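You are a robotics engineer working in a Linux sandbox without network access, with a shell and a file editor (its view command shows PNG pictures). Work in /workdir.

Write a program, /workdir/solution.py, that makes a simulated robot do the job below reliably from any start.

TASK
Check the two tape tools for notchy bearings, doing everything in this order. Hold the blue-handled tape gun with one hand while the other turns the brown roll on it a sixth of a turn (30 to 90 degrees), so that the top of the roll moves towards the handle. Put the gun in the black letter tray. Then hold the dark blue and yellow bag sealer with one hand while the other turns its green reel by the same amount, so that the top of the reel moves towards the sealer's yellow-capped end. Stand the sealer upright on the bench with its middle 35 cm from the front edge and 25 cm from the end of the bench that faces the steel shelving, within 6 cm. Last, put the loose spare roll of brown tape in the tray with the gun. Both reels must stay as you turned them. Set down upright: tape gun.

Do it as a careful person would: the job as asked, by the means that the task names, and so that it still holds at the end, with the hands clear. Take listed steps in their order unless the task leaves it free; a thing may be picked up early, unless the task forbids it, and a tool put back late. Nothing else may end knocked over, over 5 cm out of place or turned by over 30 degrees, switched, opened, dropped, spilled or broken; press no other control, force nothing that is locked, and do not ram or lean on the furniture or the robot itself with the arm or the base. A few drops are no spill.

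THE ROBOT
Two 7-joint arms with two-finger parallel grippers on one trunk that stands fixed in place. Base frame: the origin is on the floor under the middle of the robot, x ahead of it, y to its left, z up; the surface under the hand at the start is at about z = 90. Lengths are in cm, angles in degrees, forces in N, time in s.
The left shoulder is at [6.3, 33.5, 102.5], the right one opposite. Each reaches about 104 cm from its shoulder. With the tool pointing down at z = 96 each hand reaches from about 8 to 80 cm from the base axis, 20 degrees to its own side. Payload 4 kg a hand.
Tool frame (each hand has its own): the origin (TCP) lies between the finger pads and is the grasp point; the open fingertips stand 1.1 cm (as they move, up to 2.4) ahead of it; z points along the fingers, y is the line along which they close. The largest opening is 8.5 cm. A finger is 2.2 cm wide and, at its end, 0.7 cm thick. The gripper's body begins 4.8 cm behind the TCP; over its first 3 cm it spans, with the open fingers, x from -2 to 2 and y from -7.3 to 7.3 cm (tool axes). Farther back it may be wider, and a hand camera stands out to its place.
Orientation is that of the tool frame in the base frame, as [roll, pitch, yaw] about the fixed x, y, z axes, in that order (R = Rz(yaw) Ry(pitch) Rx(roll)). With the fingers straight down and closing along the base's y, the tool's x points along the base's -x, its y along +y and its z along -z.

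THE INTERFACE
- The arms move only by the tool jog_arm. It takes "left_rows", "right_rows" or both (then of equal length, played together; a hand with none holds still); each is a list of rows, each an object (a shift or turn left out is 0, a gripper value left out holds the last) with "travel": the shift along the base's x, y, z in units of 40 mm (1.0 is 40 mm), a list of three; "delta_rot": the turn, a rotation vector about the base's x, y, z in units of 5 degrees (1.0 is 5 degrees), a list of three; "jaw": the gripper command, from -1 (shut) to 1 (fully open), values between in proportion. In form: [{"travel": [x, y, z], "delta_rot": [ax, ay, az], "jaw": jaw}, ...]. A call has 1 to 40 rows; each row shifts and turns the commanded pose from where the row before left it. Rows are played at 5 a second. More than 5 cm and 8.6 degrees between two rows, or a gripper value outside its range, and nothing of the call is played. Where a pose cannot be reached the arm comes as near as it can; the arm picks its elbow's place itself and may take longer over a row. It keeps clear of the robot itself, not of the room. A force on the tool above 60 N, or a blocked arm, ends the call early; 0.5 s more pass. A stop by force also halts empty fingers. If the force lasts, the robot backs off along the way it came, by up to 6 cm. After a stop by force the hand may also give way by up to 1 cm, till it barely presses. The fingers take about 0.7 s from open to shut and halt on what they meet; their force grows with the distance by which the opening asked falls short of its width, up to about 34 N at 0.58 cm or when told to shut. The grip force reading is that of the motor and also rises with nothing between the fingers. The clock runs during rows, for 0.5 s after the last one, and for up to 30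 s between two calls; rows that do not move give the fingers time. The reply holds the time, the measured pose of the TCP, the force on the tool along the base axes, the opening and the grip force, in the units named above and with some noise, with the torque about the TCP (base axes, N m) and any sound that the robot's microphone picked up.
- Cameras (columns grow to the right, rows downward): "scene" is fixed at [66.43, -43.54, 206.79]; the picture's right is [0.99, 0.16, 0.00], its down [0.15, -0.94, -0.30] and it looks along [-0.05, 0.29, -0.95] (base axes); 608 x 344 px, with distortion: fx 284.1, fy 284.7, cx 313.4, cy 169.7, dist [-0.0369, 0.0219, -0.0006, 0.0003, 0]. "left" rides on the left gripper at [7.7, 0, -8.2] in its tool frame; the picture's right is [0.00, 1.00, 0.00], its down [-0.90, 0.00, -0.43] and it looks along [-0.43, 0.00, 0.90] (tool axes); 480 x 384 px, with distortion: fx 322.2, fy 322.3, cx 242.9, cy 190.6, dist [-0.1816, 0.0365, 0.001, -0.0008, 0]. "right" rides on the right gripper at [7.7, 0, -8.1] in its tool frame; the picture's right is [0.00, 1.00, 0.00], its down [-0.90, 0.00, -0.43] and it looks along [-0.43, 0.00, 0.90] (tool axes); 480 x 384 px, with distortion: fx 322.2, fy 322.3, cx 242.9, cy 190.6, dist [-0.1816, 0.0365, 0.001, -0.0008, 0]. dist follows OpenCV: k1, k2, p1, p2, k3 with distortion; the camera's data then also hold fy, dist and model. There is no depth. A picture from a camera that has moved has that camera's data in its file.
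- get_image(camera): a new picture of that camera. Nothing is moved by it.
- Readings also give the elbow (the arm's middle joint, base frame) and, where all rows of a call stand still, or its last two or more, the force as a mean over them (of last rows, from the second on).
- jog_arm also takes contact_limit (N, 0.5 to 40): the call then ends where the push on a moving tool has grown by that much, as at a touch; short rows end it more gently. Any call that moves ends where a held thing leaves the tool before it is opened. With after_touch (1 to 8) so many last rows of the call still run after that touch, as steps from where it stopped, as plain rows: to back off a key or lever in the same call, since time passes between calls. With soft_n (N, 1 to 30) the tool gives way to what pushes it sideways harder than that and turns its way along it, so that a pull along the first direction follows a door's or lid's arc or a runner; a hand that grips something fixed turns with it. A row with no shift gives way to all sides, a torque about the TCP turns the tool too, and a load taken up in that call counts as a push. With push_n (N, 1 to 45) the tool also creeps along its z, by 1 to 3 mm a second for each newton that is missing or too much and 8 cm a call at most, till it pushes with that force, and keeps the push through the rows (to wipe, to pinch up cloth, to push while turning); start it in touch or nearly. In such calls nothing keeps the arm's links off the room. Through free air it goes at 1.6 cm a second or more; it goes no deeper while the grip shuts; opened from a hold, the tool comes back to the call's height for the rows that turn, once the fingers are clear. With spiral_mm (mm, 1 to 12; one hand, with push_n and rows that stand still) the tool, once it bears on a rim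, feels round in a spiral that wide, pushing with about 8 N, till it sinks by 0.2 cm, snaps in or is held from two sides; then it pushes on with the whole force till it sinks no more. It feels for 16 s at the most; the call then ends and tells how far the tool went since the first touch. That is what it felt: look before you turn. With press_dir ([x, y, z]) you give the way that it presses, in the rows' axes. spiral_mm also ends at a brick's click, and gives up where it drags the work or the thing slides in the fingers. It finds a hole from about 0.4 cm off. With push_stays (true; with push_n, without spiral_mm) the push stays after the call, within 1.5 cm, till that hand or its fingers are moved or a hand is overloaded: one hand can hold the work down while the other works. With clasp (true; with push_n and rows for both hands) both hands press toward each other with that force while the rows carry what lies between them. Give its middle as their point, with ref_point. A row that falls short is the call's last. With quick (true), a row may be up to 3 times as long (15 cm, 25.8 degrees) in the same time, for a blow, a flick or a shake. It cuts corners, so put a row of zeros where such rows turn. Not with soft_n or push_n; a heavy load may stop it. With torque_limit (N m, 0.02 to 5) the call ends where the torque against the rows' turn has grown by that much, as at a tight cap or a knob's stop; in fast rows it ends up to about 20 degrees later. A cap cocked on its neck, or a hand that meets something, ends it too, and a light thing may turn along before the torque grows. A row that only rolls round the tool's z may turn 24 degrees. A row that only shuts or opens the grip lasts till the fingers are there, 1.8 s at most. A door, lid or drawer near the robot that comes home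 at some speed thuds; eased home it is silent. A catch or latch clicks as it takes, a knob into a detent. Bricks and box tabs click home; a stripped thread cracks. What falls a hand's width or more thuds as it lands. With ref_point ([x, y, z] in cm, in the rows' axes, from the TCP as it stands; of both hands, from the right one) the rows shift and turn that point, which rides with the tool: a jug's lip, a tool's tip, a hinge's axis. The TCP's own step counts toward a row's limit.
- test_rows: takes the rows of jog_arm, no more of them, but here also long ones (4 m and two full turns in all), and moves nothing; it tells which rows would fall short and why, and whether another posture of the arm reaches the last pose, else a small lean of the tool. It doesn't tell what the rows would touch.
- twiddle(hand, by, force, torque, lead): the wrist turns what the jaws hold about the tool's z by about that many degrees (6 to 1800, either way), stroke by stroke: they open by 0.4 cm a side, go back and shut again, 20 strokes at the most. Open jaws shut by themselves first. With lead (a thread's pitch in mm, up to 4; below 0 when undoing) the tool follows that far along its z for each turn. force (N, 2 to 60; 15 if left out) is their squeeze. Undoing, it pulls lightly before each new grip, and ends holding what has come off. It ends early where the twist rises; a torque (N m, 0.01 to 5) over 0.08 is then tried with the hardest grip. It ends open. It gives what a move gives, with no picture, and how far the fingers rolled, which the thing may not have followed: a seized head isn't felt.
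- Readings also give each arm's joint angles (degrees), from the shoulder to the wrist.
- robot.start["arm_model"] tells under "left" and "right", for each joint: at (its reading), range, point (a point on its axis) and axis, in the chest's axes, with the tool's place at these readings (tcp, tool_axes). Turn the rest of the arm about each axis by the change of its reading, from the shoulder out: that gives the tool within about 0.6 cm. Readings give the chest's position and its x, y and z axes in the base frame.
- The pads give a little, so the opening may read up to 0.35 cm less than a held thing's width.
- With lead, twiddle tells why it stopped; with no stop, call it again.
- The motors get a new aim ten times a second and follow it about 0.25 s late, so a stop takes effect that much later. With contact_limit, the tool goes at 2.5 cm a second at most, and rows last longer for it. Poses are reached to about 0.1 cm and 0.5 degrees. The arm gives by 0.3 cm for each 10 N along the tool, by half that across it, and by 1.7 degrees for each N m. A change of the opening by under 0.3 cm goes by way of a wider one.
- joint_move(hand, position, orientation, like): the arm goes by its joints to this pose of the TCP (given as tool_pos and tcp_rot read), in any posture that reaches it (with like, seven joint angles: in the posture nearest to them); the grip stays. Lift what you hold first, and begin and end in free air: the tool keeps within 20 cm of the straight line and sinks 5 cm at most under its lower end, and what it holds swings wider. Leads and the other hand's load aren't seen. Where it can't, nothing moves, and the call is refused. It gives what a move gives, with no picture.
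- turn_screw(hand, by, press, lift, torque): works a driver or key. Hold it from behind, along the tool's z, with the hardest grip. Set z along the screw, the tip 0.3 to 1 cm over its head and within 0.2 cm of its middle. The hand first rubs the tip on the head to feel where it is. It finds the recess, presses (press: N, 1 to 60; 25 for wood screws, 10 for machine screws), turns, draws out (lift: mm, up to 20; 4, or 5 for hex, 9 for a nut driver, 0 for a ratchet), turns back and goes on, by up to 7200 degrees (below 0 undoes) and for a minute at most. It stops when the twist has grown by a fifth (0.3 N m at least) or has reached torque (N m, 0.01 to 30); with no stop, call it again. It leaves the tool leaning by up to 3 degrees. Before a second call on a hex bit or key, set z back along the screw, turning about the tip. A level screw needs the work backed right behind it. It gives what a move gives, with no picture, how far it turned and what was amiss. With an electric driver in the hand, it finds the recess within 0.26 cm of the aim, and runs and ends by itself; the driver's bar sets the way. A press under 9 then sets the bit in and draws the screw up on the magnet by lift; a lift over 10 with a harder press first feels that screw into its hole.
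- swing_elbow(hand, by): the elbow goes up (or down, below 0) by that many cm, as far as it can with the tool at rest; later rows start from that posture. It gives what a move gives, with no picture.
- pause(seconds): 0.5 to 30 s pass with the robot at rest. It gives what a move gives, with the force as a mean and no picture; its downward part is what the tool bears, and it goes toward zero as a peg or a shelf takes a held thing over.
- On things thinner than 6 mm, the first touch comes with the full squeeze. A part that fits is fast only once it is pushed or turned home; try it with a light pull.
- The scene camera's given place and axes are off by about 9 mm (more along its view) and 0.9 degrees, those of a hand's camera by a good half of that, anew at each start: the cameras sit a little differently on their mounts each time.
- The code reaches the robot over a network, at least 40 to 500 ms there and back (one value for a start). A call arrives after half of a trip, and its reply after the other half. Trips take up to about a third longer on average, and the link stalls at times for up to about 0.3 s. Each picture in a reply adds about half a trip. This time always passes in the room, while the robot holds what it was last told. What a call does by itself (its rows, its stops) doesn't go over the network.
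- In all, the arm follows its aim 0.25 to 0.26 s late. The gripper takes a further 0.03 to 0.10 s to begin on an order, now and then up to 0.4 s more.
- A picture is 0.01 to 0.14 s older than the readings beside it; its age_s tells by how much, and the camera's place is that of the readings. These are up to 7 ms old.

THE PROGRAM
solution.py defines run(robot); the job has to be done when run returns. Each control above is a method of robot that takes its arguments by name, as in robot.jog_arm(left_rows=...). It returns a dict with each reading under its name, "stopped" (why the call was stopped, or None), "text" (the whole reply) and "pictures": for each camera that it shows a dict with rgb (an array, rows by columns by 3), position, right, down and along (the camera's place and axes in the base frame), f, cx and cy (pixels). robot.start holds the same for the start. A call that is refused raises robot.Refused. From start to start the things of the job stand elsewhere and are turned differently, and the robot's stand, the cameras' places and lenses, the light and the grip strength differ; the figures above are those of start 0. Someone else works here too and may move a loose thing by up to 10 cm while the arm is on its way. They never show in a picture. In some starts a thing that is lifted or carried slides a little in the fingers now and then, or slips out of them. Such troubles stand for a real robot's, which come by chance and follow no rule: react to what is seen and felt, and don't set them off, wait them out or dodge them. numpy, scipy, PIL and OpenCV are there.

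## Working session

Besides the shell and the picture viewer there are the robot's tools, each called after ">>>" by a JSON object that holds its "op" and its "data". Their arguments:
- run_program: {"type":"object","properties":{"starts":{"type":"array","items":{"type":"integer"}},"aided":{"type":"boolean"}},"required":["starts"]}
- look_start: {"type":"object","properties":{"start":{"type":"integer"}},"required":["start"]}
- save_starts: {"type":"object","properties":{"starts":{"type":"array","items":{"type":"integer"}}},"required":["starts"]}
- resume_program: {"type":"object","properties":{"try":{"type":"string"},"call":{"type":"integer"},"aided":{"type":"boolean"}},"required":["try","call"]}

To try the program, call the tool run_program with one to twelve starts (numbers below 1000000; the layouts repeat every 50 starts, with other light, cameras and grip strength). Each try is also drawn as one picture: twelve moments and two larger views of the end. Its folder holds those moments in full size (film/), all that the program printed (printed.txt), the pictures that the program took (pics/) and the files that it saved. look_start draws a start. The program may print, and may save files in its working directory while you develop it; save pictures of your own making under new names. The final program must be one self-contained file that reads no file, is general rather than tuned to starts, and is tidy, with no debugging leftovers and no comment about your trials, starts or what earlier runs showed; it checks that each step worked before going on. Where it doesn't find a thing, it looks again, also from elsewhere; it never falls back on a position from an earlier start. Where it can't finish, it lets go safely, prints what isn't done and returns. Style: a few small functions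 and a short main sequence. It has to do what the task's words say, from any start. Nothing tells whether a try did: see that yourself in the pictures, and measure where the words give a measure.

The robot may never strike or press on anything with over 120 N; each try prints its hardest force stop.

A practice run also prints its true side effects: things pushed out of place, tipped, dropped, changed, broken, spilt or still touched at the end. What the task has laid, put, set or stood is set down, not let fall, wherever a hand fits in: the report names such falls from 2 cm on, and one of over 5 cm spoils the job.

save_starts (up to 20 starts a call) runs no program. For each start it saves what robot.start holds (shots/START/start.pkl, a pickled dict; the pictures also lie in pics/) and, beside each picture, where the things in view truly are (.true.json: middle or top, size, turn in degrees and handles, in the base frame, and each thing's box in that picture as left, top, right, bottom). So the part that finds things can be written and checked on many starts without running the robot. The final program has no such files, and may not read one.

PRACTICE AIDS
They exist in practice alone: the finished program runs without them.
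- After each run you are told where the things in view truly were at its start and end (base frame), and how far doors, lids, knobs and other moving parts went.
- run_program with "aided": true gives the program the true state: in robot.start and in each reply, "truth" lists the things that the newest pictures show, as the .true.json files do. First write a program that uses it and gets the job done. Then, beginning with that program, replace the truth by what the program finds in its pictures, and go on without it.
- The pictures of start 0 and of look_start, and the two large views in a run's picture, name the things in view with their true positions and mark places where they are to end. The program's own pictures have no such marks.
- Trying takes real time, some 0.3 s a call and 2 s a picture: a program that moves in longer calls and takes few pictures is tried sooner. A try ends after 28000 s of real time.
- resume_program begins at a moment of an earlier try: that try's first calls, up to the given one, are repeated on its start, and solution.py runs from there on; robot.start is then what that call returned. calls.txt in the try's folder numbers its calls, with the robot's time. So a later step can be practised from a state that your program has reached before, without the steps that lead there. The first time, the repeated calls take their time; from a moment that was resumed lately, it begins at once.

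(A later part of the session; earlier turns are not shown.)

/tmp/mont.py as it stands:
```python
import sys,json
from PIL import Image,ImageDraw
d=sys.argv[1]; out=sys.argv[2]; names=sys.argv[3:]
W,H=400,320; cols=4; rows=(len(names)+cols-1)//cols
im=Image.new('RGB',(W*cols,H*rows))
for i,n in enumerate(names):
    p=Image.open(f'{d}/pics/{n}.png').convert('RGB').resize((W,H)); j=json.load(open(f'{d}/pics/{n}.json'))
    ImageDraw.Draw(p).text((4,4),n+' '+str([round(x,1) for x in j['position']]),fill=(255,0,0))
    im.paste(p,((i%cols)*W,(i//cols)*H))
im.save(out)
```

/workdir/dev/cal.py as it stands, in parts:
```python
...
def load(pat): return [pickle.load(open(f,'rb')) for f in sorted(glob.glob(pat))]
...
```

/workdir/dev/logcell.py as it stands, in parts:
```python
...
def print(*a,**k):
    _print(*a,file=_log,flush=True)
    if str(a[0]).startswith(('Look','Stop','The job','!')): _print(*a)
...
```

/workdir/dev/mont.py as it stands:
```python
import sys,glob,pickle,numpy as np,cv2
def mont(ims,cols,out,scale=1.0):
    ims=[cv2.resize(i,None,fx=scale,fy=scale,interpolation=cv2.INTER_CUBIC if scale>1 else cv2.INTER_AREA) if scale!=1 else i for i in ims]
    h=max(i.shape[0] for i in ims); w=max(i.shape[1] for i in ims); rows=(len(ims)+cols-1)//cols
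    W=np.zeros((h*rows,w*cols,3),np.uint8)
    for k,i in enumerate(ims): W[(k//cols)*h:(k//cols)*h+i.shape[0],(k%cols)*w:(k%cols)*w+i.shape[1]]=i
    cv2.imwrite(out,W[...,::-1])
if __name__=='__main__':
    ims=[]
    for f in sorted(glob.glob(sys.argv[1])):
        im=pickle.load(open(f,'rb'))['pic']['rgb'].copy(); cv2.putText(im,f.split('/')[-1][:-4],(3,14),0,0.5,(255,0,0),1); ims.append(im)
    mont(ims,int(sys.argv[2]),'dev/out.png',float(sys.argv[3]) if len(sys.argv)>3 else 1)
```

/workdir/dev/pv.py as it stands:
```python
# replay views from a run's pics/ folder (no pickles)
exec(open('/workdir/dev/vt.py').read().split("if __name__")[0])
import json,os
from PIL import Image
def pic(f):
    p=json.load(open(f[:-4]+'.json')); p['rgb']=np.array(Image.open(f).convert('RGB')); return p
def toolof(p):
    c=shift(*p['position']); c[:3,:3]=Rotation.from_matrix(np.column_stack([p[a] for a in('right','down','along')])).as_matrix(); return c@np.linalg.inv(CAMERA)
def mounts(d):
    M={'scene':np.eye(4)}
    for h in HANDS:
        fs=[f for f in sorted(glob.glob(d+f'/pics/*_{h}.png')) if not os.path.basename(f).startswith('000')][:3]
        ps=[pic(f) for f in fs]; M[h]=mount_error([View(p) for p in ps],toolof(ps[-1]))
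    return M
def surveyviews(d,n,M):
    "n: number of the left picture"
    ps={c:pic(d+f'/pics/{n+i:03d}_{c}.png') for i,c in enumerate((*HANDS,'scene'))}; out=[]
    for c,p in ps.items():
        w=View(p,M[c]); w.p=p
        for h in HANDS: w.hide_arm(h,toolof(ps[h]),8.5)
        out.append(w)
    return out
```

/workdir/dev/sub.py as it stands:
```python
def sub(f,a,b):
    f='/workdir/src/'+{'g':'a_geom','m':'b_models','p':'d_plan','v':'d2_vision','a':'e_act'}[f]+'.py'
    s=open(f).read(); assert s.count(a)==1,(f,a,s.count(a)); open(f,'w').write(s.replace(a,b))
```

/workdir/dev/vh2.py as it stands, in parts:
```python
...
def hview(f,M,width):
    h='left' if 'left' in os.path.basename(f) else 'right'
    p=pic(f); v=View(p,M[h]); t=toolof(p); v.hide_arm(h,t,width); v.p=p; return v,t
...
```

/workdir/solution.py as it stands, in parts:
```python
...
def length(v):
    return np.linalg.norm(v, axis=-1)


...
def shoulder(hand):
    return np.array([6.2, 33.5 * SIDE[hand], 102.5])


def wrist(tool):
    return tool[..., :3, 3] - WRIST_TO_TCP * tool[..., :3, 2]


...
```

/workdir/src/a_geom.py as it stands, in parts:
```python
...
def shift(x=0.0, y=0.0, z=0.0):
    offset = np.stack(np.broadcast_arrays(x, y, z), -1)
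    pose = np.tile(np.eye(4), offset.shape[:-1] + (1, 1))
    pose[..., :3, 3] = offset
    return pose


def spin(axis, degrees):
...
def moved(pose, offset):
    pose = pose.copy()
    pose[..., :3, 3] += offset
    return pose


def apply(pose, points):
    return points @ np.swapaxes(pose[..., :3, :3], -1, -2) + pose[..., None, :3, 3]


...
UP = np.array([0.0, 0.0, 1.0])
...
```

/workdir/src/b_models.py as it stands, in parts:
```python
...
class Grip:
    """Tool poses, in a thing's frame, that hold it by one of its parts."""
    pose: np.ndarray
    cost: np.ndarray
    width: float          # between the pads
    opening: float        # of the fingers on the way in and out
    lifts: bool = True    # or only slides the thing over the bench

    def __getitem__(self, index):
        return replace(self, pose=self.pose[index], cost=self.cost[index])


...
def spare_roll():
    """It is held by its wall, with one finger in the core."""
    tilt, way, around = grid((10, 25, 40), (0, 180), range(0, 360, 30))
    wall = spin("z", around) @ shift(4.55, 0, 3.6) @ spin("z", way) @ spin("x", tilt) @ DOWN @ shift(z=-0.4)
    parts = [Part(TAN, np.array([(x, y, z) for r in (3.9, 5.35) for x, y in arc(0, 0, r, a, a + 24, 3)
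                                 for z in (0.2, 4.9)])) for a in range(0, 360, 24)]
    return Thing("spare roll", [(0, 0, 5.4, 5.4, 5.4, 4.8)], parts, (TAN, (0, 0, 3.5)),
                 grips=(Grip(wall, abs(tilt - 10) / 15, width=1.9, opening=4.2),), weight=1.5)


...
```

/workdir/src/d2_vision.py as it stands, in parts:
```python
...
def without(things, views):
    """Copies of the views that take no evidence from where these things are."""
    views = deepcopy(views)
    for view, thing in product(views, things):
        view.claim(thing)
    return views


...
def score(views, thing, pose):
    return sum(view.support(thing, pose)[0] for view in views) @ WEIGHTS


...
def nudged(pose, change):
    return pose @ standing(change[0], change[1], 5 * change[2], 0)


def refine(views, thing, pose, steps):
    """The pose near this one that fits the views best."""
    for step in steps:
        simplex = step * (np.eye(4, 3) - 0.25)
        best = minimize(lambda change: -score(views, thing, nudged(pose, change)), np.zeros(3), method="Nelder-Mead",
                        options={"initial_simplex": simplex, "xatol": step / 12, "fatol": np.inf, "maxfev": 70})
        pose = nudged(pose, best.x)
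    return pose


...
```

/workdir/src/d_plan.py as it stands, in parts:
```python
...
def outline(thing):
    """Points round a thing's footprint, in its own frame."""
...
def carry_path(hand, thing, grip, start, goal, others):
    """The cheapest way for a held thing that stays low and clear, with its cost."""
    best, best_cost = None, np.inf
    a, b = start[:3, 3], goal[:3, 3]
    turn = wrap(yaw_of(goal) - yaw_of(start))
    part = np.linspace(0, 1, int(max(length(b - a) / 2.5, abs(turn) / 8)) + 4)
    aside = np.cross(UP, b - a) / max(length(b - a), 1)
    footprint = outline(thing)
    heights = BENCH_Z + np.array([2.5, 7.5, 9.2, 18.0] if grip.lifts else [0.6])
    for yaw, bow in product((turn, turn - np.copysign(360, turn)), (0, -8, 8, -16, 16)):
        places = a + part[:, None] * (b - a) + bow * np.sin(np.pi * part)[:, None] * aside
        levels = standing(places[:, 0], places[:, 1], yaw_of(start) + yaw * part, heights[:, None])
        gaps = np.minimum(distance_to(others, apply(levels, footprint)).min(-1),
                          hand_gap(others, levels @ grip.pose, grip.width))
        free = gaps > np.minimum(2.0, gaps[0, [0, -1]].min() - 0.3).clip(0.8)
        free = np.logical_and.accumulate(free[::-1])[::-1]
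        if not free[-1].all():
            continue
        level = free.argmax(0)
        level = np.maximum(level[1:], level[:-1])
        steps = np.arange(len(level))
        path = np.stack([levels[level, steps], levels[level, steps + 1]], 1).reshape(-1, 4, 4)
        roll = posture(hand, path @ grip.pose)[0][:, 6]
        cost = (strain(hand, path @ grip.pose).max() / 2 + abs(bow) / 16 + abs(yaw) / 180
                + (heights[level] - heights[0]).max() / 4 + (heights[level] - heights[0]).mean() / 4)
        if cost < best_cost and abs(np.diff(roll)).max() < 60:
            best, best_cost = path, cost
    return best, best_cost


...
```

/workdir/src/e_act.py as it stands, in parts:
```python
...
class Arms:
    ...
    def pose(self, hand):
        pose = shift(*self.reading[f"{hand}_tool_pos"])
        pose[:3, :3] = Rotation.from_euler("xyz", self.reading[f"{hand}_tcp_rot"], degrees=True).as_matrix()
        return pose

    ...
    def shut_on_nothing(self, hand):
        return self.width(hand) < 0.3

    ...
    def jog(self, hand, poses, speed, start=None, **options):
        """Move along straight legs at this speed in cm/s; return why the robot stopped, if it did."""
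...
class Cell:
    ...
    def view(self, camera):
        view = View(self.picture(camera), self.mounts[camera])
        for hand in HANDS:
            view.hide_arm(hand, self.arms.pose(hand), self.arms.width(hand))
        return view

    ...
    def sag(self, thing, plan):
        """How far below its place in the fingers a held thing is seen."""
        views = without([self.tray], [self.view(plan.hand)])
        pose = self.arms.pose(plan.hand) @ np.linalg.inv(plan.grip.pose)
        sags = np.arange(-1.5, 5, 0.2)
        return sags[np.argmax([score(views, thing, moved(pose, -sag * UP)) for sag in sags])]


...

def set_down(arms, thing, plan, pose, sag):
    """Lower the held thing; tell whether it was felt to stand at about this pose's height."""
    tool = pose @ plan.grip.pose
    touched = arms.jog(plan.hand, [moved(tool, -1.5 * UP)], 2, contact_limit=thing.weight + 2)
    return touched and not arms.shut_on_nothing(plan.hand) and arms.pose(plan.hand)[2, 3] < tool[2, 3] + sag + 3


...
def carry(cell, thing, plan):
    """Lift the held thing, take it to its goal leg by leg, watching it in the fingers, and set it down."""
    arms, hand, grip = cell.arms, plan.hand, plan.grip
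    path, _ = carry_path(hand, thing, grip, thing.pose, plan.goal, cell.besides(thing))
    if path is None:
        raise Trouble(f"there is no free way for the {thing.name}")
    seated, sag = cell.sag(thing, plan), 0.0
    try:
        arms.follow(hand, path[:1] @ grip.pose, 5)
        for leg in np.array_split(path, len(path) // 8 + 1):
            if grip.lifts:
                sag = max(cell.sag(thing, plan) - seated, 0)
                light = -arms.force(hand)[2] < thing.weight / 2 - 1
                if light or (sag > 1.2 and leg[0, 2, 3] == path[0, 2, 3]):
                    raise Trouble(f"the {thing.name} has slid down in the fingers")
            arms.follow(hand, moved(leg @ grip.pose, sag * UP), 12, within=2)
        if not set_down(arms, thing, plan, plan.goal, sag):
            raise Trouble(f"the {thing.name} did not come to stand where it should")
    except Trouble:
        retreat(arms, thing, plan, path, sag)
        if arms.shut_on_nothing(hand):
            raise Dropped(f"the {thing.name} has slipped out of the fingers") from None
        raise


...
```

```bash
cd /workdir && cat > dev/heldfit.py <<'E'
exec(open('/workdir/dev/vh2.py').read().split("if __name__")[0])
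from multiprocessing import Pool
def slid(tool,g,c): return tool@shift(c[0],0,c[1])@spin('y',8*c[2])@np.linalg.inv(g)
def fit3(v,th,t,g,x0=np.zeros(3)):
    x=x0
    for st in (2,.7):
        r=minimize(lambda c:-score([v],th,slid(t,g,c)),x,method='Nelder-Mead',options={'initial_simplex':x+st*(np.eye(4,3)-.25),'xatol':st/12,'fatol':np.inf,'maxfev':70}); x=r.x
    return x,-r.fun
def one(r):
    th=globals()[r['thing']](); G=th.grips[0]; g=G.pose[r['k']]; out=[]
    for f in r['files']:
        v,t=hview(f,r['M'],G.width); pose=t@np.linalg.inv(g); sags=np.arange(-1.5,5,.2)
        ss=[score([v],th,moved(pose,-s*UP)) for s in sags]; sag=sags[np.argmax(ss)]
        c,sc=fit3(v,th,t,g); o=outline(th)
        out.append(dict(f=f,sag=sag,s1=max(ss),s0=score([v],th,pose),c=c,sc=sc,drop=apply(pose,o)[:,2].min()-apply(slid(t,g,c),o)[:,2].min(),h=pose[2,3]-90))
    return out
if __name__=='__main__':
    R=pickle.load(open('/tmp/held.pkl','rb'))
    with Pool(2) as p: F=p.map(one,R)
    pickle.dump(F,open('/tmp/heldfit.pkl','wb'))
    for name in ('spare_roll','tape_gun','bag_sealer'):
        print('==',name); quiet=0
        for r,f in zip(R,F):
            if r['thing']!=name: continue
            d=np.array([x['drop']-f[0]['drop'] for x in f[1:]]); s=np.array([x['sag']-f[0]['sag'] for x in f[1:]])
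            if max(d.max(),s.max())>1.0: print(r['d'][5:],os.path.basename(r['files'][0])[:3],'k',r['k'],'seat %.1f'%f[0]['drop'],'old',s.round(1).tolist(),'new',d.round(1).tolist())
            else: quiet+=1
        print('quiet',quiet)
E
time python3 dev/heldfit.py
```

```text
== spare_roll
019_start84 303 k 25 seat 0.3 old [0.0, 0.0, 2.6] new [0.1, 0.1, 2.3]
019_start95 397 k 39 seat 0.5 old [0.0, 0.0, 2.6] new [0.1, -0.0, 2.2]
019_start95 435 k 39 seat 0.0 old [0.0, 5.4] new [-0.0, 9.1]
020_start100 312 k 25 seat 0.2 old [0.2, 3.0] new [0.2, 2.8]
020_start110 282 k 0 seat 0.3 old [-0.4, 2.2] new [-0.3, 2.3]
022_start112 376 k 51 seat 0.7 old [-0.6, -0.4, -1.0, -1.0] new [-0.1, 3.7, 1.9, 1.9]
022_start118 525 k 25 seat 0.4 old [0.0, 2.8] new [0.0, 2.3]
quiet 41
== tape_gun
020_start102 163 k 3 seat 0.5 old [0.0, 0.0, 0.4, 0.2, 0.2] new [0.0, 0.7, 1.0, 0.6, 0.5]
022_start115 119 k 3 seat 0.2 old [0.0, 0.0, 0.0, 0.0, -0.2] new [0.0, 0.1, 0.1, 0.4, 1.2]
022_start171 158 k 3 seat 0.4 old [0.0, 0.4, 0.4, 0.6] new [-0.0, 0.3, 1.1, 1.0]
quiet 40
== bag_sealer
019_start83 206 k 2 seat 0.6 old [0.0, 0.4, 4.0] new [-0.0, 0.0, 3.6]
019_start83 333 k 7 seat 0.9 old [0.0, 0.0, 0.6] new [-0.1, 0.4, 1.8]
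019_start83 371 k 5 seat 0.4 old [-0.2, -0.2, 0.0, 0.2, 0.8, 0.8] new [0.1, 0.5, 0.3, -0.1, 1.8, 2.1]
019_start84 251 k 7 seat 0.9 old [0.0, 0.0, 0.0, -0.2, -0.2, -0.2, -0.2] new [-0.3, -0.6, 0.0, 0.4, 7.3, 7.7, 0.0]
019_start85 256 k 5 seat 0.3 old [-0.2, -0.4, -0.4, -0.4, -0.4, 3.0] new [-0.0, 0.1, -0.1, -0.1, -0.1, 2.8]
019_start88 267 k 7 seat 0.9 old [0.0, -0.2, -0.2, -0.2, -0.2, -0.2, -0.2, -0.2] new [0.5, -0.0, 0.5, 1.4, 3.9, -0.0, 1.2, 0.9]
019_start89 228 k 5 seat 0.2 old [0.2, 0.2, 0.4, 0.2, 0.4, 0.6, 0.0, 0.0] new [-0.0, 0.1, 2.1, 0.1, 1.9, 2.0, 0.2, 0.0]
019_start90 249 k 7 seat 3.2 old [0.0, 0.0, 0.0, 0.0, 0.0, 0.0, 0.0] new [-0.7, -0.3, -0.6, 0.5, 3.4, -0.4, -0.2]
019_start91 290 k 7 seat 0.7 old [0.0, 0.0, 0.0, 0.0, -0.2, -0.2, -0.2] new [-0.2, -0.1, 0.2, 0.4, 1.3, 0.6, 2.5]
019_start92 249 k 7 seat 1.7 old [0.0, 3.0] new [-0.7, 2.4]
019_start93 311 k 5 seat 3.6 old [0.0, 0.0, 0.0, 0.0, 0.0] new [-0.6, 1.7, -3.1, -3.3, -3.2]
019_start94 270 k 5 seat 0.2 old [0.0, 0.0, 0.2, 0.2, 0.2, 0.2, 0.2] new [-0.1, 0.5, 5.1, 5.4, 5.5, 5.1, 2.9]
019_start95 199 k 4 seat 0.7 old [0.0, 0.0, 0.2, 0.2, 0.2, 0.2] new [-0.1, 0.1, 5.9, 1.6, 0.1, 0.4]
019_start95 321 k 5 seat 0.5 old [0.2, 0.2, 0.0, 3.0] new [0.3, 0.3, 0.3, 2.5]
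020_start100 221 k 7 seat 0.5 old [0.0, 0.0, 0.0, 4.8] new [-0.0, 5.7, 4.4, -2.2]
020_start100 264 k 5 seat 0.9 old [0.0, 0.0, 0.2, 0.0, 0.0, 0.0] new [-0.0, 2.1, 2.1, 3.4, -0.7, -0.1]
020_start101 241 k 5 seat -0.1 old [0.0, 0.4, 0.0, 0.0, 0.4, 0.0, 0.0] new [0.9, 0.2, 0.2, 0.1, 1.4, 0.4, 0.0]
020_start102 313 k 7 seat 1.3 old [0.0, 0.2, 0.2, 0.4, 0.2, 2.8] new [0.2, 0.3, 0.4, 0.4, -0.1, 2.2]
020_start103 242 k 7 seat 2.7 old [0.0, 0.0, 0.0, 0.0, 0.0, 0.0, 0.0, 0.0] new [-1.3, 0.8, 0.5, -0.5, 4.2, 4.1, 0.4, 3.8]
020_start104 234 k 7 seat 1.0 old [0.0, -0.2, 0.4, 0.4, 0.4, 0.4, 0.4, 0.4] new [-0.1, 0.9, 0.6, 0.5, 1.4, 1.1, 1.4, 1.2]
020_start105 231 k 7 seat 2.2 old [0.0, 0.0, 0.0, 0.0, 0.0, 0.0, 0.0] new [-0.5, 0.0, 1.6, 1.7, 0.5, 1.1, -0.0]
020_start106 271 k 7 seat 1.0 old [0.0, 0.0, 0.0, 0.0, 0.0, 0.0, 0.0, 0.0] new [0.3, 0.2, 0.3, 0.3, 2.7, -0.4, -0.6, 0.0]
020_start110 230 k 7 seat 0.6 old [0.0, 3.2, 3.2, 3.2, 3.2, 3.2, 3.2] new [5.5, 4.0, 4.0, 4.1, 8.9, 6.5, 8.8]
020_start96 241 k 5 seat 0.6 old [-0.4, -0.4, -0.4, 0.0, 0.0, 0.0] new [-0.1, -0.4, -0.0, 3.2, 2.1, 0.3]
020_start98 260 k 6 seat 0.8 old [0.0, 0.4, 0.6, 0.4, 0.6, 0.4, 0.6] new [0.1, 2.8, 3.5, 6.1, 1.4, 3.6, 1.7]
020_start99 313 k 7 seat 1.1 old [0.0, 0.0, 0.0, 0.0, 0.0] new [1.3, -0.1, -0.1, 1.8, 1.1]
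022_start111 268 k 7 seat 0.9 old [0.0, 0.0, 0.0, 0.0, 0.0, 0.0] new [0.2, -0.1, -0.1, -0.2, 1.6, 1.7]
022_start112 254 k 7 seat 0.1 old [0.0, -0.2] new [0.6, 3.5]
022_start112 290 k 7 seat 0.0 old [0.0, 0.0, 0.0, -0.2, -0.2, -0.2] new [0.1, 0.0, 2.9, 3.0, 1.1, 4.0]
022_start115 241 k 7 seat 0.5 old [3.2] new [3.6]
022_start116 162 k 2 seat 0.4 old [-0.4, 0.0, 0.0] new [1.3, 0.8, 0.5]
022_start116 291 k 7 seat 4.2 old [0.0, 0.0, 0.0, 0.0, -0.2, -0.2] new [-3.4, -3.2, -2.9, -3.1, -0.0, 3.0]
022_start118 229 k 7 seat 1.1 old [0.0, 0.0, 0.0, -0.2, 0.0, 0.0, 0.0, 0.0] new [0.1, -0.3, 0.9, 1.5, 0.0, 1.5, 0.9, 1.1]
022_start118 290 k 7 seat 1.1 old [0.0, 0.0, 0.0, 0.0, 0.0, 0.0, 0.0, 0.2] new [-0.6, -0.4, 1.6, 5.8, 1.6, 1.7, -0.0, 0.4]
022_start118 349 k 7 seat 0.7 old [0.0, 0.0, 0.0, 0.0, 0.0, 0.0, 0.0, 0.0] new [0.0, 0.3, 1.0, 0.7, 1.0, 2.1, 0.9, 0.3]
022_start118 409 k 7 seat 2.6 old [2.6] new [0.6]
022_start118 440 k 7 seat 0.4 old [2.8] new [2.7]
022_start118 472 k 7 seat 1.0 old [0.0, 0.0, 0.0, 0.0, 0.0, 0.0, 0.2, 0.2] new [0.0, -0.4, 0.2, 2.0, 1.7, 1.8, 1.0, 0.9]
022_start164 168 k 2 seat 0.5 old [0.0, 0.2, 3.6] new [0.6, 0.6, 3.6]
022_start164 268 k 6 seat 1.9 old [0.0, -0.2, -0.2, 0.0, 0.0, -0.2, -0.2] new [1.4, -0.3, 2.2, 2.5, -0.7, 2.5, -0.0]
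022_start167 270 k 5 seat 0.0 old [0.0, 0.0, 0.0, 0.0, 0.0] new [0.0, 0.1, -0.1, 2.0, 0.2]
022_start169 261 k 7 seat 3.7 old [0.2, 0.4, 3.4, 4.4, 0.4, 0.4] new [-2.7, 1.6, 1.4, 2.2, -1.9, -2.3]
022_start170 248 k 5 seat 0.4 old [0.2, 0.2, 0.0, 0.6, -0.4, -0.8, 0.4, -0.4] new [0.3, 1.5, 0.8, 2.8, 1.2, 0.3, 1.1, -0.2]
022_start171 284 k 7 seat 3.0 old [0.0, 0.0, 0.0, 0.2, 0.2] new [1.0, -1.0, -1.6, -1.7, -1.1]
022_start171 329 k 5 seat 0.1 old [0.0, 0.0, 3.4] new [0.0, -0.1, 3.0]
022_start172 281 k 5 seat 0.3 old [0.0, 0.0, 0.0, 0.0, 0.0, 0.4] new [0.1, 0.1, 0.1, 0.0, 3.6, 4.4]
quiet 19
real	0m27.674s
user	0m51.301s
sys	0m1.650s
```

```bash
cd /workdir && python3 - <<'E'
import pickle,os
R=pickle.load(open('/tmp/held.pkl','rb'))
for r in R:
    if r['d'].endswith('118'): print(r['thing'],r['k'],[os.path.basename(f)[:-4] for f in r['files']])
E
sed -n 205,262p runs/022_start118/calls.txt | tr '\n' ';'; python3 /tmp/mont.py runs/022_start118 /tmp/m118.png $(cd runs/022_start118/pics; ls *.png | sed 's/.png//' | awk -F_ '$1>=229 && $1<=290' | sed -n '1p;4p;7p;9p;10p;11p;14p;17p')
```

```text
tape_gun 3 ['113_right', '115_right', '119_right', '122_right', '125_right', '129_right']
bag_sealer 7 ['229_left', '231_left', '235_left', '238_left', '241_left', '244_left', '247_left', '251_left', '254_left']
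bag_sealer 7 ['290_left', '292_left', '295_left', '298_left', '301_left', '305_left', '308_left', '311_left', '314_left']
bag_sealer 7 ['349_left', '352_left', '355_left', '358_left', '361_left', '364_left', '367_left', '370_left', '374_left']
bag_sealer 7 ['409_left', '411_left']
bag_sealer 7 ['440_left', '442_left']
bag_sealer 7 ['472_left', '474_left', '477_left', '480_left', '483_left', '486_left', '489_left', '492_left', '495_left']
spare_roll 25 ['525_left', '527_left', '530_left']
spare_roll 25 ['559_left', '561_left', '564_left', '567_left', '570_left', '573_left']
205 359.8 s get_image;206 361.1 s pause;207 363.6 s jog_arm;208 363.9 s get_image;209 365.3 s pause;210 367.1 s jog_arm;211 367.3 s get_image;212 368.7 s pause;213 371.2 s jog_arm;214 371.5 s get_image;215 372.9 s pause;216 375.2 s jog_arm;217 375.5 s get_image;218 376.9 s pause;219 379.2 s jog_arm;220 381.4 s jog_arm;221 382.6 s jog_arm;222 384.5 s jog_arm;223 393.3 s jog_arm;224 399.4 s jog_arm;225 400.8 s jog_arm;226 402.6 s jog_arm;227 403.9 s jog_arm;228 405.1 s jog_arm;229 406.2 s jog_arm;230 410.6 s joint_move;231 412.0 s jog_arm;232 416.1 s joint_move;233 416.3 s get_image;234 416.7 s get_image;235 419.3 s joint_move;236 421.9 s joint_move;237 422.1 s get_image;238 422.5 s get_image;239 428.8 s joint_move;240 433.6 s joint_move;241 434.6 s jog_arm;242 434.8 s get_image;243 436.6 s jog_arm;244 437.9 s jog_arm;245 438.2 s get_image;246 440.7 s jog_arm;247 440.9 s get_image;248 443.6 s jog_arm;249 445.2 s jog_arm;250 445.5 s get_image;251 447.0 s jog_arm;252 447.2 s get_image;253 448.6 s pause;254 451.2 s jog_arm;255 451.4 s get_image;256 452.8 s pause;257 456.1 s jog_arm;258 456.4 s get_image;259 457.8 s pause;260 460.0 s jog_arm;261 460.2 s get_image;262 461.6 s pause;
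```

View /tmp/m118.png

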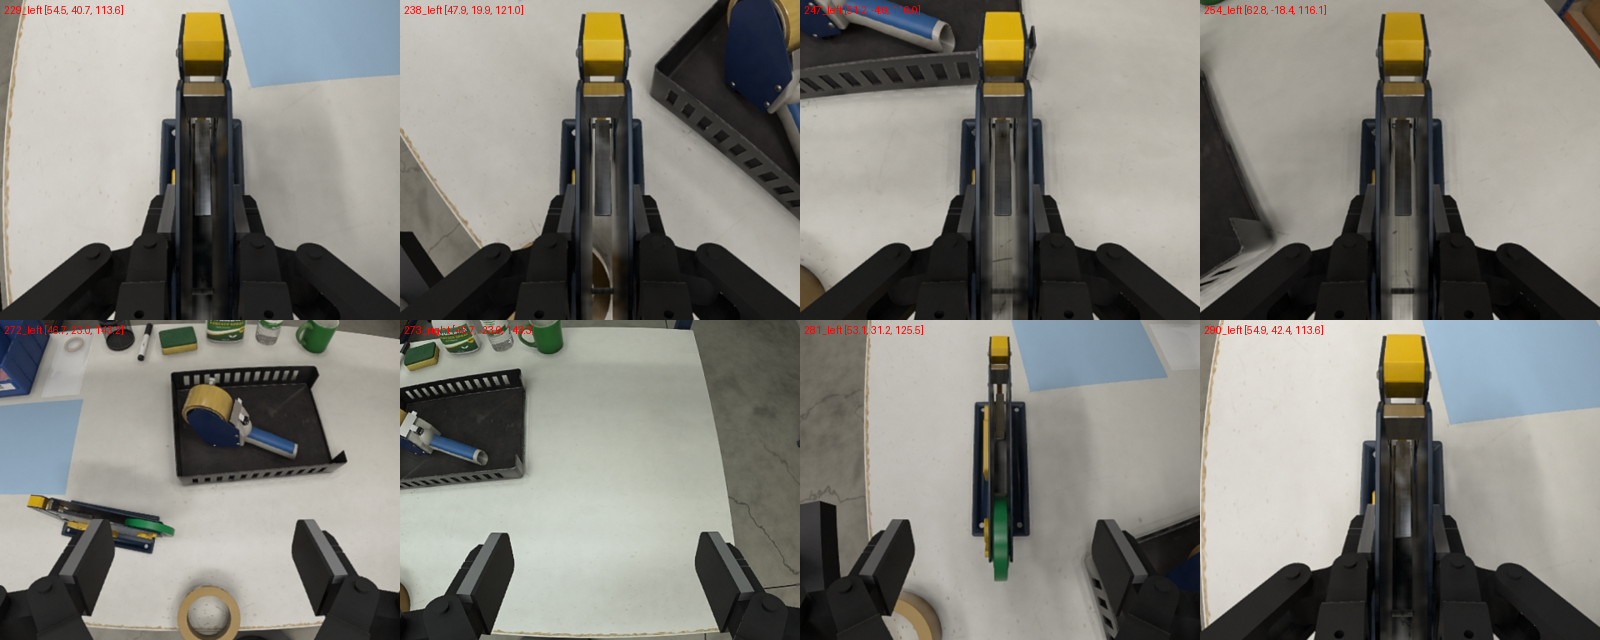

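```bash
cd /workdir && cat > dev/probe.py <<'E'
def show(r):
    print(*[l for l in r["text"].splitlines() if l.startswith(("left_tool", "left_tcp", "left_force", "left_mean", "left_ft", "left_joint", "stopped", "row"))], sep=" | ")
def run(robot):
    show(robot.start)
    show(robot.pause(seconds=0.5))
    show(robot.jog_arm(left_rows=[{"travel": [0, 0, -0.1]}] * 10, contact_limit=9.2))
    show(robot.pause(seconds=0.5))
E
cp dev/probe.py solution.py
```

```text
(no output)
```

>>> {"op": "resume_program", "data": {"try": "022_start118", "call": 219}}

```text
start 118: the program ran to its end; ended at 384 s after 3 calls; force stops 0; side effects: bag sealer is still touched; picture: runs/024_start118/film.png
truly, at the start (base frame, cm): tape gun middle [43.7, -13.5, 97.5], turned 2.0 degrees; tape gun reel middle [43.0, -5.2, 100.2], turned to 0.0 degrees (shut 0.0, open 360.0); card tray top [77.2, 11.9, 90.4], turned 5.0 degrees; bag neck sealer middle [54.2, 39.0, 97.7], turned 171.0 degrees; sealer tape reel middle [52.8, 30.1, 99.5], turned to -0.0 degrees (shut 0.0, open 360.0); packing bench end top [78.5, -28.5, 90.0], turned -90.0 degrees; parcel tape roll middle [39.8, 18.2, 92.4], turned -176.0 degrees; returns card tray middle [77.2, 11.9, 93.2], turned 5.0 degrees; tape gun roller middle [43.5, -7.6, 91.7], turned to -0.0 degrees (shut 0.0, open 360.0); sealer tape arm middle [55.0, 44.1, 97.2], turned to -0.0 degrees (shut 0.0, open 20.0)
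truly, at the end (base frame, cm): tape gun middle [73.5, 13.9, 97.9], turned -15.0 degrees; tape gun reel middle [75.4, 22.0, 100.6], turned to 57.5 degrees (shut 0.0, open 360.0); card tray top [77.2, 11.9, 90.4], turned 5.0 degrees; bag neck sealer middle [70.0, -24.7, 97.7], turned 45.0 degrees; sealer tape reel middle [63.5, -18.2, 99.5], turned to 59.9 degrees (shut 0.0, open 360.0); packing bench end top [78.5, -28.5, 90.0], turned -90.0 degrees; parcel tape roll middle [39.8, 18.2, 92.4], turned -176.0 degrees; returns card tray middle [77.2, 11.9, 93.2], turned 5.0 degrees; sealer tape arm middle [73.5, -28.3, 97.2], turned to -0.0 degrees (shut 0.0, open 20.0)
truly, parts that move: tape gun reel turns from 0 (shut) to 360 (open) degrees: 0 at the start, -0.6 to 57.5 on the way, 57.5 at the end; sealer tape reel turns from 0 (shut) to 360 (open) degrees: -0 at the start, -0.4 to 63.3 on the way, 59.9 at the end; tape gun roller turns from 0 (shut) to 360 (open) degrees: -0 at the start, -1.5 to 27.9 on the way, 8.5 at the end; sealer tape arm turns from 0 (shut) to 20 (open) degrees: -0 at the start, -0 to -0 on the way, -0 at the end
left_tool_pos: [70.66, -25.47, 103.63] | left_tcp_rot: [179.8, -39.1, -45.0] | left_force: [-0.1, -1.3, -7.4] | left_ft_torque: [0.02, 0.0, 0.01] | left_joint angles: [35.0, 63.6, -42.5, 20.8, 40.8, 61.4, -4.5]
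left_tool_pos: [70.75, -25.43, 102.53] | left_tcp_rot: [179.8, -38.4, -44.8] | left_force: [0.9, -0.3, -6.5] | left_mean force: [0.05, 0.27, -6.57] | left_ft_torque: [0.03, -0.03, 0.02] | left_joint angles: [35.0, 64.3, -42.4, 20.9, 40.8, 61.3, -4.6]
left_tool_pos: [70.66, -25.4, 102.47] | left_tcp_rot: [-179.9, -40.0, -45.1] | left_force: [-0.4, 0.2, -2.8] | left_ft_torque: [0.01, 0.06, 0.0] | left_joint angles: [33.2, 62.3, -41.3, 27.4, 40.8, 56.4, -7.2] | stopped in row 10 (left hand): the force on the tool changed by as much as was asked; the commanded pose now lies on the row's line, as far along as the tool got
left_tool_pos: [70.68, -25.41, 102.48] | left_tcp_rot: [-179.9, -39.9, -45.1] | left_force: [0.6, -1.1, -5.8] | left_mean force: [-0.25, 0.12, -4.74] | left_ft_torque: [-0.05, -0.07, -0.02] | left_joint angles: [33.4, 62.4, -41.4, 27.0, 40.8, 56.7, -7.1]
```

```bash
cd /workdir && cp dev/final_v5.py solution.py; ls runs | tail -2
```

```text
023_start112
024_start118
```

```bash
cd /workdir && cat > /tmp/sink.py <<'E'
exec(open('/workdir/dev/vh2.py').read().split("if __name__")[0])
R=pickle.load(open('/tmp/held.pkl','rb')); F=pickle.load(open('/tmp/heldfit.pkl','rb'))
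rows={}
for r,f in zip(R,F):
    for x in f[1:]:
        h='left' if 'left' in os.path.basename(x['f']) else 'right'
        t=toolof(json.load(open(x['f'][:-4]+'.json')))
        reach=length((t[:3,3]-shoulder(h))[:2]); wr=length((wrist(t)-shoulder(h))[:2])
        lv=np.array([2.5,7.5,9.2,18]); e=x['h']-lv[np.argmin(abs(x['h']-lv))]
        rows.setdefault(r['thing'],[]).append((reach,wr,e,x['h'],r['d'][5:],os.path.basename(x['f'])))
for k,v in rows.items():
    print(k)
    for lo,hi in((0,60),(60,70),(70,76),(76,80),(80,83),(83,86),(86,99)):
        e=[a[2] for a in v if lo<=a[0]<hi]
        if e: print('  reach %d-%d n %d  min %.1f median %.1f'%(lo,hi,len(e),min(e),np.median(e)))
    print('  ',[(round(a[0]),round(a[1]),round(a[3],1),a[4],a[5]) for a in v if a[2]<-0.7])
E
python3 /tmp/sink.py
cat > dev/probe.py <<'E'
def show(r):
    print(*[l for l in r["text"].splitlines() if l.startswith(("right_tool", "right_tcp", "right_force", "right_mean", "right_gripper", "right_joint", "stopped", "row"))], sep=" | ")
def run(robot):
    show(robot.start)
    show(robot.pause(seconds=0.5))
    show(robot.jog_arm(right_rows=[{"travel": [0, 0, -0.1]}] * 10, contact_limit=6.2))
    show(robot.pause(seconds=0.5))
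E
cp dev/probe.py solution.py
```

```text
tape_gun
  reach 0-60 n 71  min -0.1 median 0.1
  reach 60-70 n 42  min -0.1 median 0.1
  reach 70-76 n 30  min -0.1 median 0.1
  reach 76-80 n 27  min -0.4 median 0.1
  reach 80-83 n 24  min -0.2 median 0.1
  reach 83-86 n 16  min -0.2 median 0.0
  reach 86-99 n 3  min 0.1 median 0.2
   []
bag_sealer
  reach 0-60 n 154  min -0.8 median 0.1
  reach 60-70 n 125  min -0.8 median 0.1
  reach 70-76 n 41  min -0.2 median 0.1
  reach 76-80 n 14  min -0.2 median 0.0
  reach 80-83 n 2  min -0.0 median 0.1
  reach 83-86 n 1  min 0.1 median 0.1
   [(44, 33, np.float64(8.4), '019_start89', '243_right.png'), (62, 51, np.float64(8.5), '019_start95', '214_left.png'), (55, 42, np.float64(8.4), '020_start101', '249_right.png'), (61, 49, np.float64(8.4), '022_start170', '272_right.png')]
spare_roll
  reach 0-60 n 55  min -0.2 median -0.0
  reach 60-70 n 79  min -0.5 median -0.0
  reach 70-76 n 36  min -0.5 median -0.1
  reach 76-80 n 12  min -0.3 median -0.0
  reach 80-83 n 3  min -0.1 median 0.0
   []
```

>>> {"op": "resume_program", "data": {"try": "020_start106", "call": 105}}

```text
start 106: the program ran to its end; ended at 164 s after 3 calls; force stops 0; side effects: tape gun is still touched; picture: runs/025_start106/film.png
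truly, at the start (base frame, cm): tape gun middle [62.9, -24.8, 97.5], turned 42.0 degrees; tape gun reel middle [57.1, -18.9, 100.2], turned to 0.0 degrees (shut 0.0, open 360.0); card tray top [92.0, -3.0, 90.4], turned -90.0 degrees; bag neck sealer middle [50.2, 22.0, 97.7], turned 172.0 degrees; sealer tape reel middle [48.8, 13.0, 99.5], turned to -0.0 degrees (shut 0.0, open 360.0); packing bench end top [88.5, -38.5, 90.0], turned -90.0 degrees; parcel tape roll middle [60.0, 2.4, 92.4], turned -98.0 degrees; returns card tray middle [92.0, -3.0, 93.2], turned -90.0 degrees
truly, at the end (base frame, cm): tape gun middle [60.4, -25.9, 97.6], turned -159.0 degrees; tape gun reel middle [63.6, -33.5, 100.2], turned to 68.5 degrees (shut 0.0, open 360.0); card tray top [92.0, -3.0, 90.4], turned -90.0 degrees; bag neck sealer middle [50.2, 22.0, 97.7], turned 172.0 degrees; sealer tape reel middle [48.8, 13.0, 99.5], turned to -0.0 degrees (shut 0.0, open 360.0); packing bench end top [88.5, -38.5, 90.0], turned -90.0 degrees; parcel tape roll middle [60.0, 2.4, 92.4], turned -98.0 degrees; returns card tray middle [92.0, -3.0, 93.2], turned -90.0 degrees; tape gun roller middle [62.6, -31.3, 91.8], turned to -1.4 degrees (shut 0.0, open 360.0)
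truly, parts that move: tape gun reel turns from 0 (shut) to 360 (open) degrees: 0 at the start, -0.1 to 68.5 on the way, 68.5 at the end; sealer tape reel turns from 0 (shut) to 360 (open) degrees: -0 at the start, -0 to -0 on the way, -0 at the end; tape gun roller turns from 0 (shut) to 360 (open) degrees: -0 at the start, -2.6 to 24.8 on the way, -1.4 at the end
right_tool_pos: [59.33, -21.91, 94.61] | right_tcp_rot: [-179.7, 0.8, 110.3] | right_force: [-0.7, -1.1, -1.5] | right_gripper_width: 2.95 | right_joint angles: [-6.0, 41.2, -35.1, 72.5, 24.1, 73.7, 81.2] | stopped in row 4 (right hand): the force on the tool changed by as much as was asked; the commanded pose now lies on the row's line, as far along as the tool got
right_tool_pos: [59.24, -21.92, 94.66] | right_tcp_rot: [-180.0, 0.6, 110.7] | right_force: [-1.3, -0.5, -1.7] | right_mean force: [-0.71, -0.43, -2.28] | right_gripper_width: 2.95 | right_joint angles: [-6.4, 40.9, -35.3, 73.1, 23.9, 73.2, 81.7]
right_tool_pos: [59.28, -21.94, 94.49] | right_tcp_rot: [-179.8, 1.2, 110.7] | right_force: [0.1, -0.2, -1.0] | right_gripper_width: 2.95 | right_joint angles: [-5.9, 41.0, -34.9, 73.1, 24.4, 73.2, 81.3] | stopped in row 3 (right hand): the force on the tool changed by as much as was asked; the commanded pose now lies on the row's line, as far along as the tool got
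right_tool_pos: [59.27, -21.97, 94.6] | right_tcp_rot: [180.0, 0.7, 110.7] | right_force: [0.3, 0.9, -0.1] | right_mean force: [-0.07, -0.2, -0.92] | right_gripper_width: 2.95 | right_joint angles: [-6.4, 40.9, -35.2, 73.1, 24.0, 73.1, 81.6]
```

```bash
cd /workdir && cp dev/final_v5.py solution.py; ls runs | tail -2
```

```text
024_start118
025_start106
```

```bash
cd /workdir && sed -i 's/right_/left_/g' dev/probe.py && cp dev/probe.py solution.py
```

```text
(no output)
```

>>> {"op": "resume_program", "data": {"try": "020_start106", "call": 145}}

```text
start 106: the program ran to its end; ended at 229 s after 3 calls; force stops 0; side effects: tape gun is still touched; picture: runs/026_start106/film.png
truly, at the start (base frame, cm): tape gun middle [62.9, -24.8, 97.5], turned 42.0 degrees; tape gun reel middle [57.1, -18.9, 100.2], turned to 0.0 degrees (shut 0.0, open 360.0); card tray top [92.0, -3.0, 90.4], turned -90.0 degrees; bag neck sealer middle [50.2, 22.0, 97.7], turned 172.0 degrees; sealer tape reel middle [48.8, 13.0, 99.5], turned to -0.0 degrees (shut 0.0, open 360.0); packing bench end top [88.5, -38.5, 90.0], turned -90.0 degrees; parcel tape roll middle [60.0, 2.4, 92.4], turned -98.0 degrees; returns card tray middle [92.0, -3.0, 93.2], turned -90.0 degrees
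truly, at the end (base frame, cm): tape gun middle [92.3, 1.1, 98.0], turned -110.0 degrees; tape gun reel middle [100.3, -1.4, 100.6], turned to 68.5 degrees (shut 0.0, open 360.0); card tray top [92.0, -3.0, 90.4], turned -90.0 degrees; bag neck sealer middle [50.2, 22.0, 97.7], turned 172.0 degrees; sealer tape reel middle [48.8, 13.0, 99.5], turned to -0.0 degrees (shut 0.0, open 360.0); packing bench end top [88.5, -38.5, 90.0], turned -90.0 degrees; parcel tape roll middle [60.0, 2.4, 92.4], turned -98.0 degrees; returns card tray middle [92.0, -3.0, 93.2], turned -90.0 degrees; water bottle middle [117.0, -5.0, 100.6], turned -90.0 degrees; spray bottle middle [117.0, 7.0, 103.5], turned -90.0 degrees; sponge middle [114.0, 19.5, 91.6]; mug middle [115.0, -17.0, 94.7], turned 110.0 degrees; marker pen middle [115.0, 28.5, 90.9], turned -5.0 degrees; pen pot middle [116.5, 36.0, 94.9], turned -90.0 degrees
truly, parts that move: tape gun reel turns from 0 (shut) to 360 (open) degrees: 0 at the start, 0 to 68.5 on the way, 68.5 at the end; sealer tape reel turns from 0 (shut) to 360 (open) degrees: -0 at the start, -0 to -0 on the way, -0 at the end; sealer tape arm turns from 0 (shut) to 20 (open) degrees: -0 at the start, -0 to -0 on the way, -0 at the end
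left_tool_pos: [94.51, 0.69, 98.29] | left_tcp_rot: [-179.9, -49.5, -19.9] | left_force: [0.7, -1.1, -4.8] | left_gripper_width: 5.64 | left_joint angles: [24.4, 69.0, 28.1, 20.6, -31.6, 43.4, 7.3]
left_tool_pos: [94.47, 0.77, 97.88] | left_tcp_rot: [-179.8, -49.2, -20.0] | left_force: [-0.4, 0.2, -3.1] | left_mean force: [0.14, 0.03, -4.16] | left_gripper_width: 5.64 | left_joint angles: [24.4, 69.2, 28.1, 20.8, -31.6, 43.3, 7.4]
left_tool_pos: [94.44, 0.78, 97.06] | left_tcp_rot: [-179.7, -50.2, -20.0] | left_force: [-0.6, 0.6, -1.7] | left_gripper_width: 5.64 | left_joint angles: [25.1, 68.1, 26.7, 25.7, -31.7, 38.8, 9.5] | stopped in row 9 (left hand): the force on the tool changed by as much as was asked; the commanded pose now lies on the row's line, as far along as the tool got
left_tool_pos: [94.45, 0.78, 97.06] | left_tcp_rot: [-179.8, -50.1, -20.0] | left_force: [-0.3, 0.1, -2.9] | left_mean force: [-0.44, 0.21, -2.53] | left_gripper_width: 5.64 | left_joint angles: [25.1, 68.2, 26.6, 25.6, -31.8, 38.9, 9.5]
```

```bash
cd /workdir && cp dev/final_v5.py solution.py; ls runs | tail -2; cat dev/sub.py; cat dev/build_final.sh
```

```text
025_start106
026_start106
def sub(f,a,b):
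    f='/workdir/src/'+{'g':'a_geom','m':'b_models','p':'d_plan','v':'d2_vision','a':'e_act'}[f]+'.py'
    s=open(f).read(); assert s.count(a)==1,(f,a,s.count(a)); open(f,'w').write(s.replace(a,b))
cd /workdir; cat src/a_geom.py src/b_models.py src/d_plan.py src/d2_vision.py src/e_act.py > solution.py; python -c "import ast;ast.parse(open('solution.py').read())"
```

```bash
cd /workdir && mkdir -p dev/src_v5 && cp src/*.py dev/src_v5/ && python3 - <<'E'
exec(open('dev/sub.py').read())
sub('m','''    lifts: bool = True    # or only slides the thing over the bench
''','''    lifts: bool = True    # or only slides the thing over the bench
    shows_tilt: bool = False  # of the held thing, to the hand's camera
''')
sub('m','''grips=(Grip(wall, abs(tilt - 10) / 15, width=1.9, opening=4.2),), weight=1.5)''',
'''grips=(Grip(wall, abs(tilt - 10) / 15, width=1.9, opening=4.2, shows_tilt=True),), weight=1.5)''')
sub('v','''def refine(views, thing, pose, steps):
    """The pose near this one that fits the views best."""
    for step in steps:
        simplex = step * (np.eye(4, 3) - 0.25)
        best = minimize(lambda change: -score(views, thing, nudged(pose, change)), np.zeros(3), method="Nelder-Mead",
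                        options={"initial_simplex": simplex, "xatol": step / 12, "fatol": np.inf, "maxfev": 70})
        pose = nudged(pose, best.x)
    return pose
''','''def refine(views, thing, pose, steps, nudge=nudged):
    """The pose near this one that fits the views best."""
    for step in steps:
        simplex = step * (np.eye(4, 3) - 0.25)
        best = minimize(lambda change: -score(views, thing, nudge(pose, change)), np.zeros(3), method="Nelder-Mead",
                        options={"initial_simplex": simplex, "xatol": step / 12, "fatol": np.inf, "maxfev": 70})
        pose = nudge(pose, best.x)
    return pose


def hanging(views, thing, grip, seat):
    """The pose of a held thing, which may have slid from its seat or tilted between the pads."""
    def slid(pose, change):
        return pose @ grip.pose @ shift(change[0], 0, change[1]) @ spin("y", 8 * change[2]) @ np.linalg.inv(grip.pose)

    pose = max(shift(z=np.arange(-4.9, 1.6, 0.2)) @ seat, key=lambda pose: score(views, thing, pose))
    return refine(views, thing, pose, [2, 0.7], slid) if grip.shows_tilt else pose
''')
sub('a','''        """How far below its place in the fingers a held thing is seen."""
        views = without([self.tray], [self.view(plan.hand)])
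        pose = self.arms.pose(plan.hand) @ np.linalg.inv(plan.grip.pose)
        sags = np.arange(-1.5, 5, 0.2)
        return sags[np.argmax([score(views, thing, moved(pose, -sag * UP)) for sag in sags])]
''','''        """How much lower than it should a held thing is seen to reach."""
        seat = self.arms.pose(plan.hand) @ np.linalg.inv(plan.grip.pose)
        pose = hanging(without([self.tray], [self.view(plan.hand)]), thing, plan.grip, seat)
        return apply(seat, outline(thing))[:, 2].min() - apply(pose, outline(thing))[:, 2].min()
''')
sub('a','''def set_down(arms, thing, plan, pose, sag):
    """Lower the held thing; tell whether it was felt to stand at about this pose's height."""
    tool = pose @ plan.grip.pose
    touched = arms.jog(plan.hand, [moved(tool, -1.5 * UP)], 2, contact_limit=thing.weight + 2)
    return touched and not arms.shut_on_nothing(plan.hand) and arms.pose(plan.hand)[2, 3] < tool[2, 3] + sag + 3
''','''def height_over(arms, plan, pose):
    """How far the hand is above where it holds a thing that stands at this pose."""
    return (arms.pose(plan.hand) - pose @ plan.grip.pose)[2, 3]


def set_down(arms, thing, plan, pose, sag):
    """Lower the held thing; tell whether it was felt to stand at about this pose's height.
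    The aim lies well below that, since a stretched arm under load hangs lower than it was told."""
    touched = arms.jog(plan.hand, [moved(pose @ plan.grip.pose, -5 * UP)], 2, contact_limit=thing.weight + 2)
    return touched and not arms.shut_on_nothing(plan.hand) and height_over(arms, plan, pose) < sag + 3
''')
sub('a','''        if not set_down(arms, thing, plan, plan.goal, sag):
            raise''','''        if not set_down(arms, thing, plan, plan.goal, sag):
            sag = max(sag, height_over(arms, plan, plan.goal))
            raise''')
sub('p','[2.5, 7.5, 9.2, 18.0]','[2.5, 7.5, 10.3, 18.0]')
E
cat > /tmp/t_sag.py <<'E'
exec(open('/workdir/dev/vh2.py').read().split("if __name__")[0])
R=pickle.load(open('/tmp/held.pkl','rb')); F=pickle.load(open('/tmp/heldfit.pkl','rb'))
mx=[];t0=time.time();n=0;diff=0
for r,f in zip(R,F):
    th=globals()[r['thing']](); g=th.grips[0][r['k']]; out=[]
    for x in f if r['thing']=='spare_roll' else f[:2]:
        v,t=hview(x['f'],r['M'],g.width); seat=t@np.linalg.inv(g.pose); p=hanging([v],th,g,seat); n+=1
        out.append(apply(seat,outline(th))[:,2].min()-apply(p,outline(th))[:,2].min())
        if r['thing']!='spare_roll': diff+=abs(out[-1]-x['sag'])>0.25
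    if r['thing']=='spare_roll':
        d=np.array(out[1:])-out[0]
        if d.max()>0.8: print(r['d'][5:],'seat %.1f'%out[0],d.round(1))
        else: mx.append(d.max())
print('quiet',len(mx),np.sort(mx).round(1)[-8:],'others differing',diff,'s/pic',(time.time()-t0)/n)
E
python3 /tmp/t_sag.py; cat dev/plan_test.py | head -70
```

```text
019_start84 seat 0.3 [0.  0.1 2.3]
019_start95 seat 0.5 [ 0.  -0.   2.2]
019_start95 seat 0.0 [-1.000e-01  1.278e+02]
019_start95 seat -0.8 [0.1 0.8 0.8]
020_start100 seat 0.3 [0.1 2.7]
020_start110 seat 0.3 [-0.2  2.3]
022_start112 seat 0.8 [-0.2  3.6  1.7  1.9]
022_start118 seat 0.4 [-0.   2.3]
quiet 40 [0.2 0.2 0.2 0.3 0.3 0.4 0.4 0.5] others differing 0 s/pic 0.044815161180390015
import json,sys,time
exec(''.join(open(f'/workdir/src/{n}.py').read() for n in ['a_geom','b_models','d_plan']))
NAMES={'tape gun':'tape gun','bag sealer':'bag neck sealer','spare roll':'parcel tape roll','letter tray':'returns card tray'}
def layout(s):
    T={}
    for c in ['scene','left','right']:
        for t in json.load(open(f'/workdir/shots/{s}/pics/000_{c}.true.json'))['things']: T.setdefault(t['name'],t)
    things=[tape_gun(),bag_sealer(),spare_roll(),letter_tray()]
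    for th in things:
        t=T[NAMES[th.name]]; th.pose=standing(t['centre'][0],t['centre'][1],t['yaw'])
    b=T['packing bench end']['top']
    return things,standing(b[0]-43.5,b[1]-21.5,0)
def P(p): return '(%.0f,%.0f,%.0f)'%(p[0,3],p[1,3],yaw_of(p))
def step(th,things,corner,plan,limit=6):
    others=[t for t in things if t is not th]; p=plan(th.pose); s=''
    if p is None or p.cost>limit+3:
        r=plan_relay(th,corner,others,plan)
        if r is not None and (p is None or plan(r.goal).cost+2<p.cost):
            th.pose=r.goal; s='relay%s%s%s h%.0f '%(r.hand[0],'' if r.grip.lifts else 'H',P(th.pose),0); p=plan(th.pose)
    if p is None: return s+'FAIL'
    s+='%s%s%.1f'%(p.hand[0],'' if p.grip.lifts else 'H',p.cost)
    if isinstance(p,Carry): th.pose=p.goal; s+=P(th.pose)+'h%.0f'%(0)
    return s
def sim(s,things,corner):
    gun,sealer,roll,tray=things; O=lambda th:[t for t in things if t is not th]; out=[]; t0=time.time()
    out.append(step(gun,things,corner,lambda p:plan_turn(gun,p,O(gun)),3))
    sp,c=tray_spots(gun,tray,[sealer,roll],range(0,360,10)); c=c+cost_to_follow(gun,sp,roll,tray); sp,c=sp[np.isfinite(c)],c[np.isfinite(c)]
    out.append(step(gun,things,corner,lambda p:plan_carry(gun,p,sp,c,O(gun)),14))
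    out.append(step(sealer,things,corner,lambda p:plan_turn(sealer,p,O(sealer)),3))
    sp,c=bench_spots(sealer,corner,O(sealer),[35],[25],range(0,360,15))
    out.append(step(sealer,things,corner,lambda p:plan_carry(sealer,p,sp,c,O(sealer)),13))
    sp,c=tray_spots(roll,tray,[gun,sealer],range(0,360,30))
    out.append(step(roll,things,corner,lambda p:plan_carry(roll,p,sp,c,O(roll)),13))
    print(s,' | '.join(out),'%.0fs'%(time.time()-t0),flush=True)
if __name__=='__main__':
    for s in eval(sys.argv[1]): sim(s,*layout(s))
```

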